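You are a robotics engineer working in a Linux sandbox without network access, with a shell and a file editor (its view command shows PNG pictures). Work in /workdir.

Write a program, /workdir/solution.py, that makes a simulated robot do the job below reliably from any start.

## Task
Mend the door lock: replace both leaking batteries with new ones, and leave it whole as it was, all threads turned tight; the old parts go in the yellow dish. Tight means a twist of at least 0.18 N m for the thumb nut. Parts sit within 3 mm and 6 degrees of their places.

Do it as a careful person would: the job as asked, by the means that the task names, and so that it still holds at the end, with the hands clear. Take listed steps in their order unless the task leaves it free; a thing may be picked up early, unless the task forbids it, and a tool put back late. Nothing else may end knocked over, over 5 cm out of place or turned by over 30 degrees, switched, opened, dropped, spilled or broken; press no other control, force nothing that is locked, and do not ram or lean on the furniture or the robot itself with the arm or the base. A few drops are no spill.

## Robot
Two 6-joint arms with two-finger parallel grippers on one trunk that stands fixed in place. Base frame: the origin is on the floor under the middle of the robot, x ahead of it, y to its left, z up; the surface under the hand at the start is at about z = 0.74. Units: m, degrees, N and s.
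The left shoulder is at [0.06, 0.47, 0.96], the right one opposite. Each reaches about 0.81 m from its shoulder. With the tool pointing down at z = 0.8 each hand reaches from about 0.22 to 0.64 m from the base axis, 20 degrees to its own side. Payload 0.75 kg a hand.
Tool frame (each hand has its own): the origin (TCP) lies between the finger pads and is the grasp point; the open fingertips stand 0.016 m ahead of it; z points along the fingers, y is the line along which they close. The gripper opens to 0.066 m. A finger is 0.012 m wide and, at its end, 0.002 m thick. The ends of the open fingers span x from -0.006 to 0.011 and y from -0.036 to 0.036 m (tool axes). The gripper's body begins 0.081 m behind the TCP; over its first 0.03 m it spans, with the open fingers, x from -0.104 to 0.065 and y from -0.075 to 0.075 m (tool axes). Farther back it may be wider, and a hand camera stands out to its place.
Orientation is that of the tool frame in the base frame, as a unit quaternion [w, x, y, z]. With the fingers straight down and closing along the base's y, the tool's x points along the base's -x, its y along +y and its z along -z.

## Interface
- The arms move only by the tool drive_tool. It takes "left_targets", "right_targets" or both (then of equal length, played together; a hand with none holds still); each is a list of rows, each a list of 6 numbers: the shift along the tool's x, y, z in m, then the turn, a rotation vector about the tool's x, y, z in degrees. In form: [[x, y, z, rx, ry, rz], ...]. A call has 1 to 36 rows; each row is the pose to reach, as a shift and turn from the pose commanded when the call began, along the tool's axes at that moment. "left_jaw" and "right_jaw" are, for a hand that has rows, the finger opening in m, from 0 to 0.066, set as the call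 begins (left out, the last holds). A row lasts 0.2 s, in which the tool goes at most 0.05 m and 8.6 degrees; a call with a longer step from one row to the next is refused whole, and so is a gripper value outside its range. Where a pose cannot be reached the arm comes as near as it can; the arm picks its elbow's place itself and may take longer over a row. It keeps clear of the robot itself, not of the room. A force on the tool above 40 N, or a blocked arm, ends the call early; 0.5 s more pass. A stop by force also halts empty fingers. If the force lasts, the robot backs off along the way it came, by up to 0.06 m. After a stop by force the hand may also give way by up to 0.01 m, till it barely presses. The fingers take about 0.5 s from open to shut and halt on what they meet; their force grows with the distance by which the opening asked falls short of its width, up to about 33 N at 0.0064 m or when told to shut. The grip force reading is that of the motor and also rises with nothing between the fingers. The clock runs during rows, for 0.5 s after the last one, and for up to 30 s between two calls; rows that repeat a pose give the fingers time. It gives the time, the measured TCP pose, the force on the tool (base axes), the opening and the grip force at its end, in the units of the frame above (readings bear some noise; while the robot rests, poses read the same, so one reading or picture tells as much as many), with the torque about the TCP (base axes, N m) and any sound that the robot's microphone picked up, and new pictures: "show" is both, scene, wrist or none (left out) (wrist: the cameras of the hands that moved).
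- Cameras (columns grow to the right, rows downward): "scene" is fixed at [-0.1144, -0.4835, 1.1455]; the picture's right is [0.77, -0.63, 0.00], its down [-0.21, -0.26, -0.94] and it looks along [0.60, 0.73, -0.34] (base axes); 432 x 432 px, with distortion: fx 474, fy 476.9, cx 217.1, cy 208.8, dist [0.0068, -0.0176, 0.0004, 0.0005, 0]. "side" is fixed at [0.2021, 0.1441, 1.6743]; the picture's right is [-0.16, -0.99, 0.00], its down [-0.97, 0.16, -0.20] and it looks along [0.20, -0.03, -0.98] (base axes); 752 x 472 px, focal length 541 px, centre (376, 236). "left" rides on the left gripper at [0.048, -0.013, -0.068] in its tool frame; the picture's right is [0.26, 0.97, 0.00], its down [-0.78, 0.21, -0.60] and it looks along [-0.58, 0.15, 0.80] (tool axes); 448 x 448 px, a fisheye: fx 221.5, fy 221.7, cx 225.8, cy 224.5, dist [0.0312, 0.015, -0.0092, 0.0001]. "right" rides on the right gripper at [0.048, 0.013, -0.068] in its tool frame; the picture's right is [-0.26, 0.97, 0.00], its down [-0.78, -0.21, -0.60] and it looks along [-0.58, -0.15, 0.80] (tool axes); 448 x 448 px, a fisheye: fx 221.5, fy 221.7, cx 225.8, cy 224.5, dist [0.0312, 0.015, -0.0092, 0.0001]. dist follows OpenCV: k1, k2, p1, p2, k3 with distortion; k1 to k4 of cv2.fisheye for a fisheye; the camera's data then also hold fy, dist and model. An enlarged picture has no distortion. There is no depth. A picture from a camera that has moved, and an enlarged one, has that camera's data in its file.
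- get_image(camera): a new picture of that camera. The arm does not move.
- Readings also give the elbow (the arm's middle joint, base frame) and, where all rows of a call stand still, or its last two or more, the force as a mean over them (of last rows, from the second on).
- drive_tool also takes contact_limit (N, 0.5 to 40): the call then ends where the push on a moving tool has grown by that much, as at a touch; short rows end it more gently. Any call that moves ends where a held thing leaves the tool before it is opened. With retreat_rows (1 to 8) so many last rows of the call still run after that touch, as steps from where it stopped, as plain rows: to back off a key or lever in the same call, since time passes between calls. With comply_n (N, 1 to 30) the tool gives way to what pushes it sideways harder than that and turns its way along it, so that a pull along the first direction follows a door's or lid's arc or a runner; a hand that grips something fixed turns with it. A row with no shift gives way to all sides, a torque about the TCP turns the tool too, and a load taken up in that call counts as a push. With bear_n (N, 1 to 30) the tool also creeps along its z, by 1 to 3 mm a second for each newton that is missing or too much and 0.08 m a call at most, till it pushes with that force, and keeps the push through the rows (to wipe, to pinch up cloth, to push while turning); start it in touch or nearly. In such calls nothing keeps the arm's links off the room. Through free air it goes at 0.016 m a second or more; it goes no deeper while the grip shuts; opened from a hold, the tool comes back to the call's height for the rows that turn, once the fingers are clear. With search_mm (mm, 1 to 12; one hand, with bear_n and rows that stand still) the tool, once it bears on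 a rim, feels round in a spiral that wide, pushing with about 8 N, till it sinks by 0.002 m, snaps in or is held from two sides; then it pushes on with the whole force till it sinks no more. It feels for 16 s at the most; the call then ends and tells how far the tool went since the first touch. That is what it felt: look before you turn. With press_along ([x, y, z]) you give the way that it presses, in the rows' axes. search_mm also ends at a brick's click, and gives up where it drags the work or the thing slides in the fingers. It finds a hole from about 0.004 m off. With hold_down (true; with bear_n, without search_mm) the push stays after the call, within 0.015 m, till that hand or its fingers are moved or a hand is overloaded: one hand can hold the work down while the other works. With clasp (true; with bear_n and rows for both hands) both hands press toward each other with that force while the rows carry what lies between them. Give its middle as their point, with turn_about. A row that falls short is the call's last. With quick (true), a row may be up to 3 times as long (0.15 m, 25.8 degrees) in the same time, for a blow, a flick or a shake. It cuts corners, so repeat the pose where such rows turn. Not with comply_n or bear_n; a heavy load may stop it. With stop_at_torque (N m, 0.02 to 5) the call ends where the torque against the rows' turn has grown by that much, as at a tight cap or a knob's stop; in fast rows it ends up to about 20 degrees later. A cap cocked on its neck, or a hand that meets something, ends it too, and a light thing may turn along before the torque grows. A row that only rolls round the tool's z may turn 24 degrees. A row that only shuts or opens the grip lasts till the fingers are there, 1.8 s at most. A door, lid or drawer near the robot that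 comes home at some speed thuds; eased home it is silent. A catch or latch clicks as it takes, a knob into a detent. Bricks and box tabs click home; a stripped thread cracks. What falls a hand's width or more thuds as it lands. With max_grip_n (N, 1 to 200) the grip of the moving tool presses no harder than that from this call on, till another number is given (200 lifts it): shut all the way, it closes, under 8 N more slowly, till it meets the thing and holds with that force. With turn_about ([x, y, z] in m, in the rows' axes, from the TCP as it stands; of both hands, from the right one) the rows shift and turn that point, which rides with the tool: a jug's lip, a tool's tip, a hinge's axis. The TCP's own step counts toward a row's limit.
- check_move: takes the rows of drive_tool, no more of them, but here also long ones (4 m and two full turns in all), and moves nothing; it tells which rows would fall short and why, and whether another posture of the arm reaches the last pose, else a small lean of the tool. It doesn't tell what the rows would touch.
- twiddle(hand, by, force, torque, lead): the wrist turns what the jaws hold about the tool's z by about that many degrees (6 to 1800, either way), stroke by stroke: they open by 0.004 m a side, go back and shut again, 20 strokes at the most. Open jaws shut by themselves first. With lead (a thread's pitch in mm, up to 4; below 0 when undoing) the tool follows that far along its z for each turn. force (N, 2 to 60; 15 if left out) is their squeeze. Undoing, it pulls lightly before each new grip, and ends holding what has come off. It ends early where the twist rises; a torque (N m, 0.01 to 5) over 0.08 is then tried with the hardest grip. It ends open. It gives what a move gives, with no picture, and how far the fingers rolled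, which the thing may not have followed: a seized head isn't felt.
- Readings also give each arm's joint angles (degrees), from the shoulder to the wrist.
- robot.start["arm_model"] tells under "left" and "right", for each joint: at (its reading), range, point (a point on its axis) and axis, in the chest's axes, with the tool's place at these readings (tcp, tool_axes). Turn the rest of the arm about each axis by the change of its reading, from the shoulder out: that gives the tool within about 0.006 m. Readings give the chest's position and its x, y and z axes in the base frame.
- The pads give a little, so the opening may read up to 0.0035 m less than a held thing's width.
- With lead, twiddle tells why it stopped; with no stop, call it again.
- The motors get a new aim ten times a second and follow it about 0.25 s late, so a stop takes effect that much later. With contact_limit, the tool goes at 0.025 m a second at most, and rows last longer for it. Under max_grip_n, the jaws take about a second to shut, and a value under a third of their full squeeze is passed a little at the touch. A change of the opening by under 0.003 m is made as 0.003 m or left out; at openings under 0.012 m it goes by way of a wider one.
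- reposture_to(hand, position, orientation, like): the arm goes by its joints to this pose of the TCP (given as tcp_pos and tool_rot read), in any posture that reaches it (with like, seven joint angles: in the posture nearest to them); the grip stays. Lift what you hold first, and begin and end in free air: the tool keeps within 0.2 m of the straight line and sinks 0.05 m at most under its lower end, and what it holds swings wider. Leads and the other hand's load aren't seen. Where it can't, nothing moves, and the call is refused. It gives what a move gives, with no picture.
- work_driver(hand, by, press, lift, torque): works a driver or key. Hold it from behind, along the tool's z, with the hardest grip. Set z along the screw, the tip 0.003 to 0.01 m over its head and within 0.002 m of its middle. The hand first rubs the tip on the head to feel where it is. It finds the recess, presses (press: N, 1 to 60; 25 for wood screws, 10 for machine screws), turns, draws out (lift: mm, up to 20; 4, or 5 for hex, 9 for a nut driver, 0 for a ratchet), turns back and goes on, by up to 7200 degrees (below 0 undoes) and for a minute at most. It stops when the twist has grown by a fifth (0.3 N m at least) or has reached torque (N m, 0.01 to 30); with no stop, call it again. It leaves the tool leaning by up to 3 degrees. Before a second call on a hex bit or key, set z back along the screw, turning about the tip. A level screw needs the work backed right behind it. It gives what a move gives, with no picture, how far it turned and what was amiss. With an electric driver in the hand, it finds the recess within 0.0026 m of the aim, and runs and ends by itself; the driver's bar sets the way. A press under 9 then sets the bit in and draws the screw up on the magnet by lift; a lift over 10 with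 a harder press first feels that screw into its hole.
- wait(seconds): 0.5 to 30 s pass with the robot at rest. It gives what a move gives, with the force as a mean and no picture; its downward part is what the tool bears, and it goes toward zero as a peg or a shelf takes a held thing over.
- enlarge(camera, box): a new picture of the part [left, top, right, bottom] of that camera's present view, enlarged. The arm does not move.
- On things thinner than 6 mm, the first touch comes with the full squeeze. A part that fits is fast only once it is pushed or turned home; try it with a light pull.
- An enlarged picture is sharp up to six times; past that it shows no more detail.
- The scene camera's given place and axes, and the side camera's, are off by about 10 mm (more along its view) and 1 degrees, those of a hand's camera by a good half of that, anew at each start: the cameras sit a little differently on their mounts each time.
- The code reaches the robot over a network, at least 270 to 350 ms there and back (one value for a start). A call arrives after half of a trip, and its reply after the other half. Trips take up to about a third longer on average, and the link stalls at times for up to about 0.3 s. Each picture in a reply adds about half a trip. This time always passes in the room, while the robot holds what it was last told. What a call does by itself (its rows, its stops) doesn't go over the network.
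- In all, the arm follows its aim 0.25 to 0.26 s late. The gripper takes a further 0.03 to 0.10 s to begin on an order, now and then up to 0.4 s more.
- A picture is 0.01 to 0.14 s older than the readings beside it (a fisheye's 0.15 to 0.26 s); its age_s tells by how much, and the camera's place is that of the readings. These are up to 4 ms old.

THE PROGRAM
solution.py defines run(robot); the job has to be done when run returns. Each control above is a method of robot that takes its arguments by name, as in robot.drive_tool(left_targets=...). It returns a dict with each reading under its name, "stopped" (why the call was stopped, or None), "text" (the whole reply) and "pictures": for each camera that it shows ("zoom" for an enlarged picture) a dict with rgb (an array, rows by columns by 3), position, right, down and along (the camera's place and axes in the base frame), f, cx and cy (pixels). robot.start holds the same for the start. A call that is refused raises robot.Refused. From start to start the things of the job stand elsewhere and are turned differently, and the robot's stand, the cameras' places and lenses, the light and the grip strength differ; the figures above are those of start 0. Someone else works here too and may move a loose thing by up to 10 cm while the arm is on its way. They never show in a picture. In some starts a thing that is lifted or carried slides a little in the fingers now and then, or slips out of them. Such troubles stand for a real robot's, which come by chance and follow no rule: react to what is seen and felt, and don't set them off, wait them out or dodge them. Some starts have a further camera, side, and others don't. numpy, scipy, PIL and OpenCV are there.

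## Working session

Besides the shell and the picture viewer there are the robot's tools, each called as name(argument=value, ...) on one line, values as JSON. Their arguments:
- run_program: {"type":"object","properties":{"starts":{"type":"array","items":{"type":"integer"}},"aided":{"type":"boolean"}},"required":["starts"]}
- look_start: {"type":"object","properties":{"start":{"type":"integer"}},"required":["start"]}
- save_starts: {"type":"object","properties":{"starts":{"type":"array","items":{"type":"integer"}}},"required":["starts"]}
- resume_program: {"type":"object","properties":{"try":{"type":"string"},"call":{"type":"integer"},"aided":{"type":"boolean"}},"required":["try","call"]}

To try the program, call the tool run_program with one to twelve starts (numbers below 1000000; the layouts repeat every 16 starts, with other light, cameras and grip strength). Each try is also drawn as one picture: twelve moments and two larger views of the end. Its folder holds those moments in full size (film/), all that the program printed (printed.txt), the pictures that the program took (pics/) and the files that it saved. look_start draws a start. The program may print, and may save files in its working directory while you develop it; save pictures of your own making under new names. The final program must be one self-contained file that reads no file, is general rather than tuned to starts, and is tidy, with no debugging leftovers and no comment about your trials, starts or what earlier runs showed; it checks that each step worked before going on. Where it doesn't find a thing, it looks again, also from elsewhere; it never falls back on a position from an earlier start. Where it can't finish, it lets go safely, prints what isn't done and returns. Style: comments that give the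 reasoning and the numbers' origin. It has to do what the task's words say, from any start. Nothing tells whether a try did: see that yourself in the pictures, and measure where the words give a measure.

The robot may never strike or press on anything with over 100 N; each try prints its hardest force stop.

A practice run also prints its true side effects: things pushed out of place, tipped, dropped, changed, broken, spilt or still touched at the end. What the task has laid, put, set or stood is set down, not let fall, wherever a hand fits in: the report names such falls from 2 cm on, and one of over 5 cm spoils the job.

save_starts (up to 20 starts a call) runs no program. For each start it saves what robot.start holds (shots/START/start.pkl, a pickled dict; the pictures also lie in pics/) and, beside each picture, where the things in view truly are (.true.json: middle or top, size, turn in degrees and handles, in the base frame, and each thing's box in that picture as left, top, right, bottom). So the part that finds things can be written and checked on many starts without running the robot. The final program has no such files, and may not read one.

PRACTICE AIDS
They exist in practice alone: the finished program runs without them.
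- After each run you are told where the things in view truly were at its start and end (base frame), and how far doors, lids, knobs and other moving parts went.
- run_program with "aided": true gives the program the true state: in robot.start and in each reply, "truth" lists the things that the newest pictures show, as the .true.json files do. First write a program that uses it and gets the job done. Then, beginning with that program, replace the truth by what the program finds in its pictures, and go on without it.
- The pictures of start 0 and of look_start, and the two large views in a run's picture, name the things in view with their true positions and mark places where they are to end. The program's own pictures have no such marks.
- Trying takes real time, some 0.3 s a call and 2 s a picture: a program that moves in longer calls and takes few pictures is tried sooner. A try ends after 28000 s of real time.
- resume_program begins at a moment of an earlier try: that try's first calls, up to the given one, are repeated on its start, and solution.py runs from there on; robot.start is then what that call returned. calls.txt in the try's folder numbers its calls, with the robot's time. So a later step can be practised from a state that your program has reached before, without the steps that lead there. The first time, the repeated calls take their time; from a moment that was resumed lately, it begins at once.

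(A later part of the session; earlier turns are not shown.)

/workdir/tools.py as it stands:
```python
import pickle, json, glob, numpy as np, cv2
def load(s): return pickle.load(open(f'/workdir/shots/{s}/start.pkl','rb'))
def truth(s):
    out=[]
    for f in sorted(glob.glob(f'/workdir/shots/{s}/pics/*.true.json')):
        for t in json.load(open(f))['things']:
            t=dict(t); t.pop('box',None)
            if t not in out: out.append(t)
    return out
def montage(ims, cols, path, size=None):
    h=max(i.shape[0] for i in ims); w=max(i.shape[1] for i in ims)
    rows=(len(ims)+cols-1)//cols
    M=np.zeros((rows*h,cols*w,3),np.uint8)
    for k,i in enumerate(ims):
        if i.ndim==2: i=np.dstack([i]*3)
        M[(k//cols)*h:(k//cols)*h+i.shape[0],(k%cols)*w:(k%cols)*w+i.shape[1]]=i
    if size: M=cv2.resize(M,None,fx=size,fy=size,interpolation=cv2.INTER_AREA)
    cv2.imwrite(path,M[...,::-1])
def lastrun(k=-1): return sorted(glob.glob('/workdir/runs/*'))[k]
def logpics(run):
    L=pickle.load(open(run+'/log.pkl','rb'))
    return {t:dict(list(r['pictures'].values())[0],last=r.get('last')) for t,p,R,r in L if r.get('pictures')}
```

View /workdir/m.png

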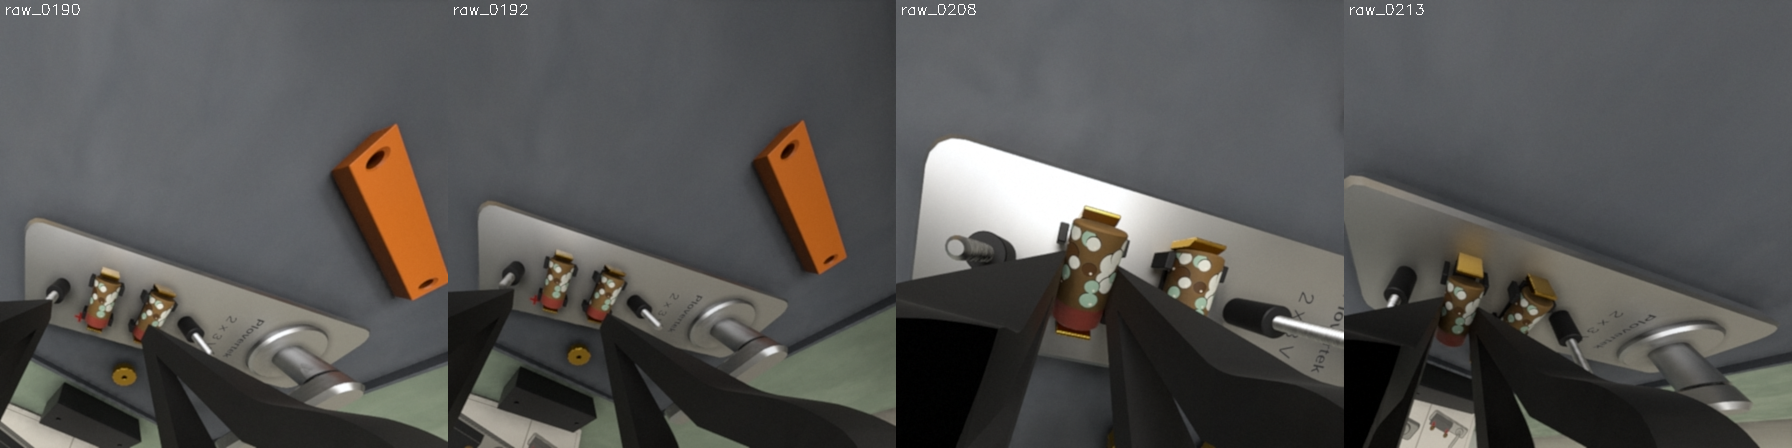

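```bash
cd /workdir && python3 - <<'E'
import pickle,cv2,numpy as np
from tools import *
a=cv2.imread('runs/018_start0/see_0020_tray.jpg')[...,::-1]; b=pickle.load(open('runs/018_start0/raw_0020.pkl','rb'))['rgb']
b=np.clip((b/255.)**.75*255,0,255).astype('u1')
montage([cv2.resize(x,None,fx=2,fy=2,interpolation=cv2.INTER_CUBIC) for x in (a,b)],2,'m.png')
E
grep -n "twist" runs/018_start0/log.txt; sed -n 1,60p runs/018_start0/log.txt | cut -c1-150 | tail -32
```

```text
62:      twist 0.30
63:      twist 0.26
64:      twist 0.09
65:      twist 0.04
105:      twist 0.19
106:      twist 0.18
107:      twist 0.16
108:      twist 0.13
   spot cell rest 0.99 [ 0.42 -0.1   0.75] 89
   see #18 r cell rest  share 0.99 n 134 moved [-0.3  0.1  0.9] [0.  0.  1.6]
   see #18 r fresh cell share 0.81 n 74 moved [ 0.  -0.2  0. ] [-0.  -2.  -2.8]
   see #18 r fresh cell share 0.00 n 0 moved [ 0. -0.  0.] [-0. -0.  0.]
   see #20 r tray       share 0.92 n 83 moved [-6.4  1.6 -2. ] [0.1 0.7 0. ]
   see #20 r lock       share 0.00 n 0 moved [0. 0. 0.] [ 0.  0. -0.]
   see #20 r yellow dish share 0.00 n 0 moved [-0.  0.  0.] [ 0. -0.  0.]
   see #20 r cell rest  share 0.99 n 128 moved [-1.4  0.1  0.8] [ 0.   0.1 -0.2]
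   spot tub 0.82 [ 0.47 -0.32  0.75] 92
   see #20 r tub        share 0.93 n 204 moved [2.5 2.5 2.3] [-0.4  0.6 -0.7]
   see #20 r fresh cell share 0.84 n 74 moved [0.5 0.3 1.5] [-0.   0.4 -0.2]
   see #20 r fresh cell share 0.85 n 74 moved [-0.4 -0.5 -1. ] [0.  0.2 0. ]
   thing tray [336.46  90.64 743.89] 90 tilt 0.1
   thing leaflet [598.02 225.33 740.  ] -86 tilt 0.0
   thing cover [376.2  122.24 779.36] -70 tilt 0.0
   thing thumb nut [393.    75.14 803.35] -70 tilt 0.0
   thing thumb nut [359.36 169.31 803.37] -70 tilt 0.0
   thing lock [376.21 122.25 762.36] -70 tilt 0.0
   thing yellow dish [ 277.97 -106.64  759.29] 90 tilt 0.0
   thing fresh cell [ 458.86 -161.12  753.56] -146 tilt 5.5
   thing fresh cell [543.12 -63.81 751.49] 59 tilt 2.7
   thing cell rest [ 415.18 -100.17  753.99] 91 tilt 0.0
   thing tub [ 473.39 -312.64  750.11] 91 tilt 0.1
   offsets [ 0.53 -0.29  0.26 -3.04  1.35 -0.48]
   offsets [-1.   -0.54 -0.2   1.55  0.95  4.68]
CHECKPOINT survey call 20
   grip thumb nut 1.0253807352630657 (30, 0, False) left
   see #23 l lock       share 0.92 n 148 moved [-3.3  2.1  0.5] [ 0.1 -0.   0.3]
   see #23 l thumb nut  share 0.87 n 56 moved [-0.3 -0.   0.5] [ 0. -0.  0.]
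   at grip #30 t 76 p [396.3   74.82 815.79] err [ 1.26 -0.75  1.43] rot [ 0.06 -0.02  0.15] w 35.7 F [ 6.1 -6.8  2. ] q6 10
      shut #31 t 78 p [396.47  74.53 815.61] err [ 1.42 -1.04  1.24] rot [-0.08 -0.11  0.27] w 25.1 F [ 6.  -6.   3.4] q6 10
      back #33 t 82 p [396.28  74.62 815.4 ] err [ 1.23 -0.94  1.04] rot [   0.27    0.12 -168.77] w 35.7 F [-4.6  5.5 -0.8] q6 -159
```

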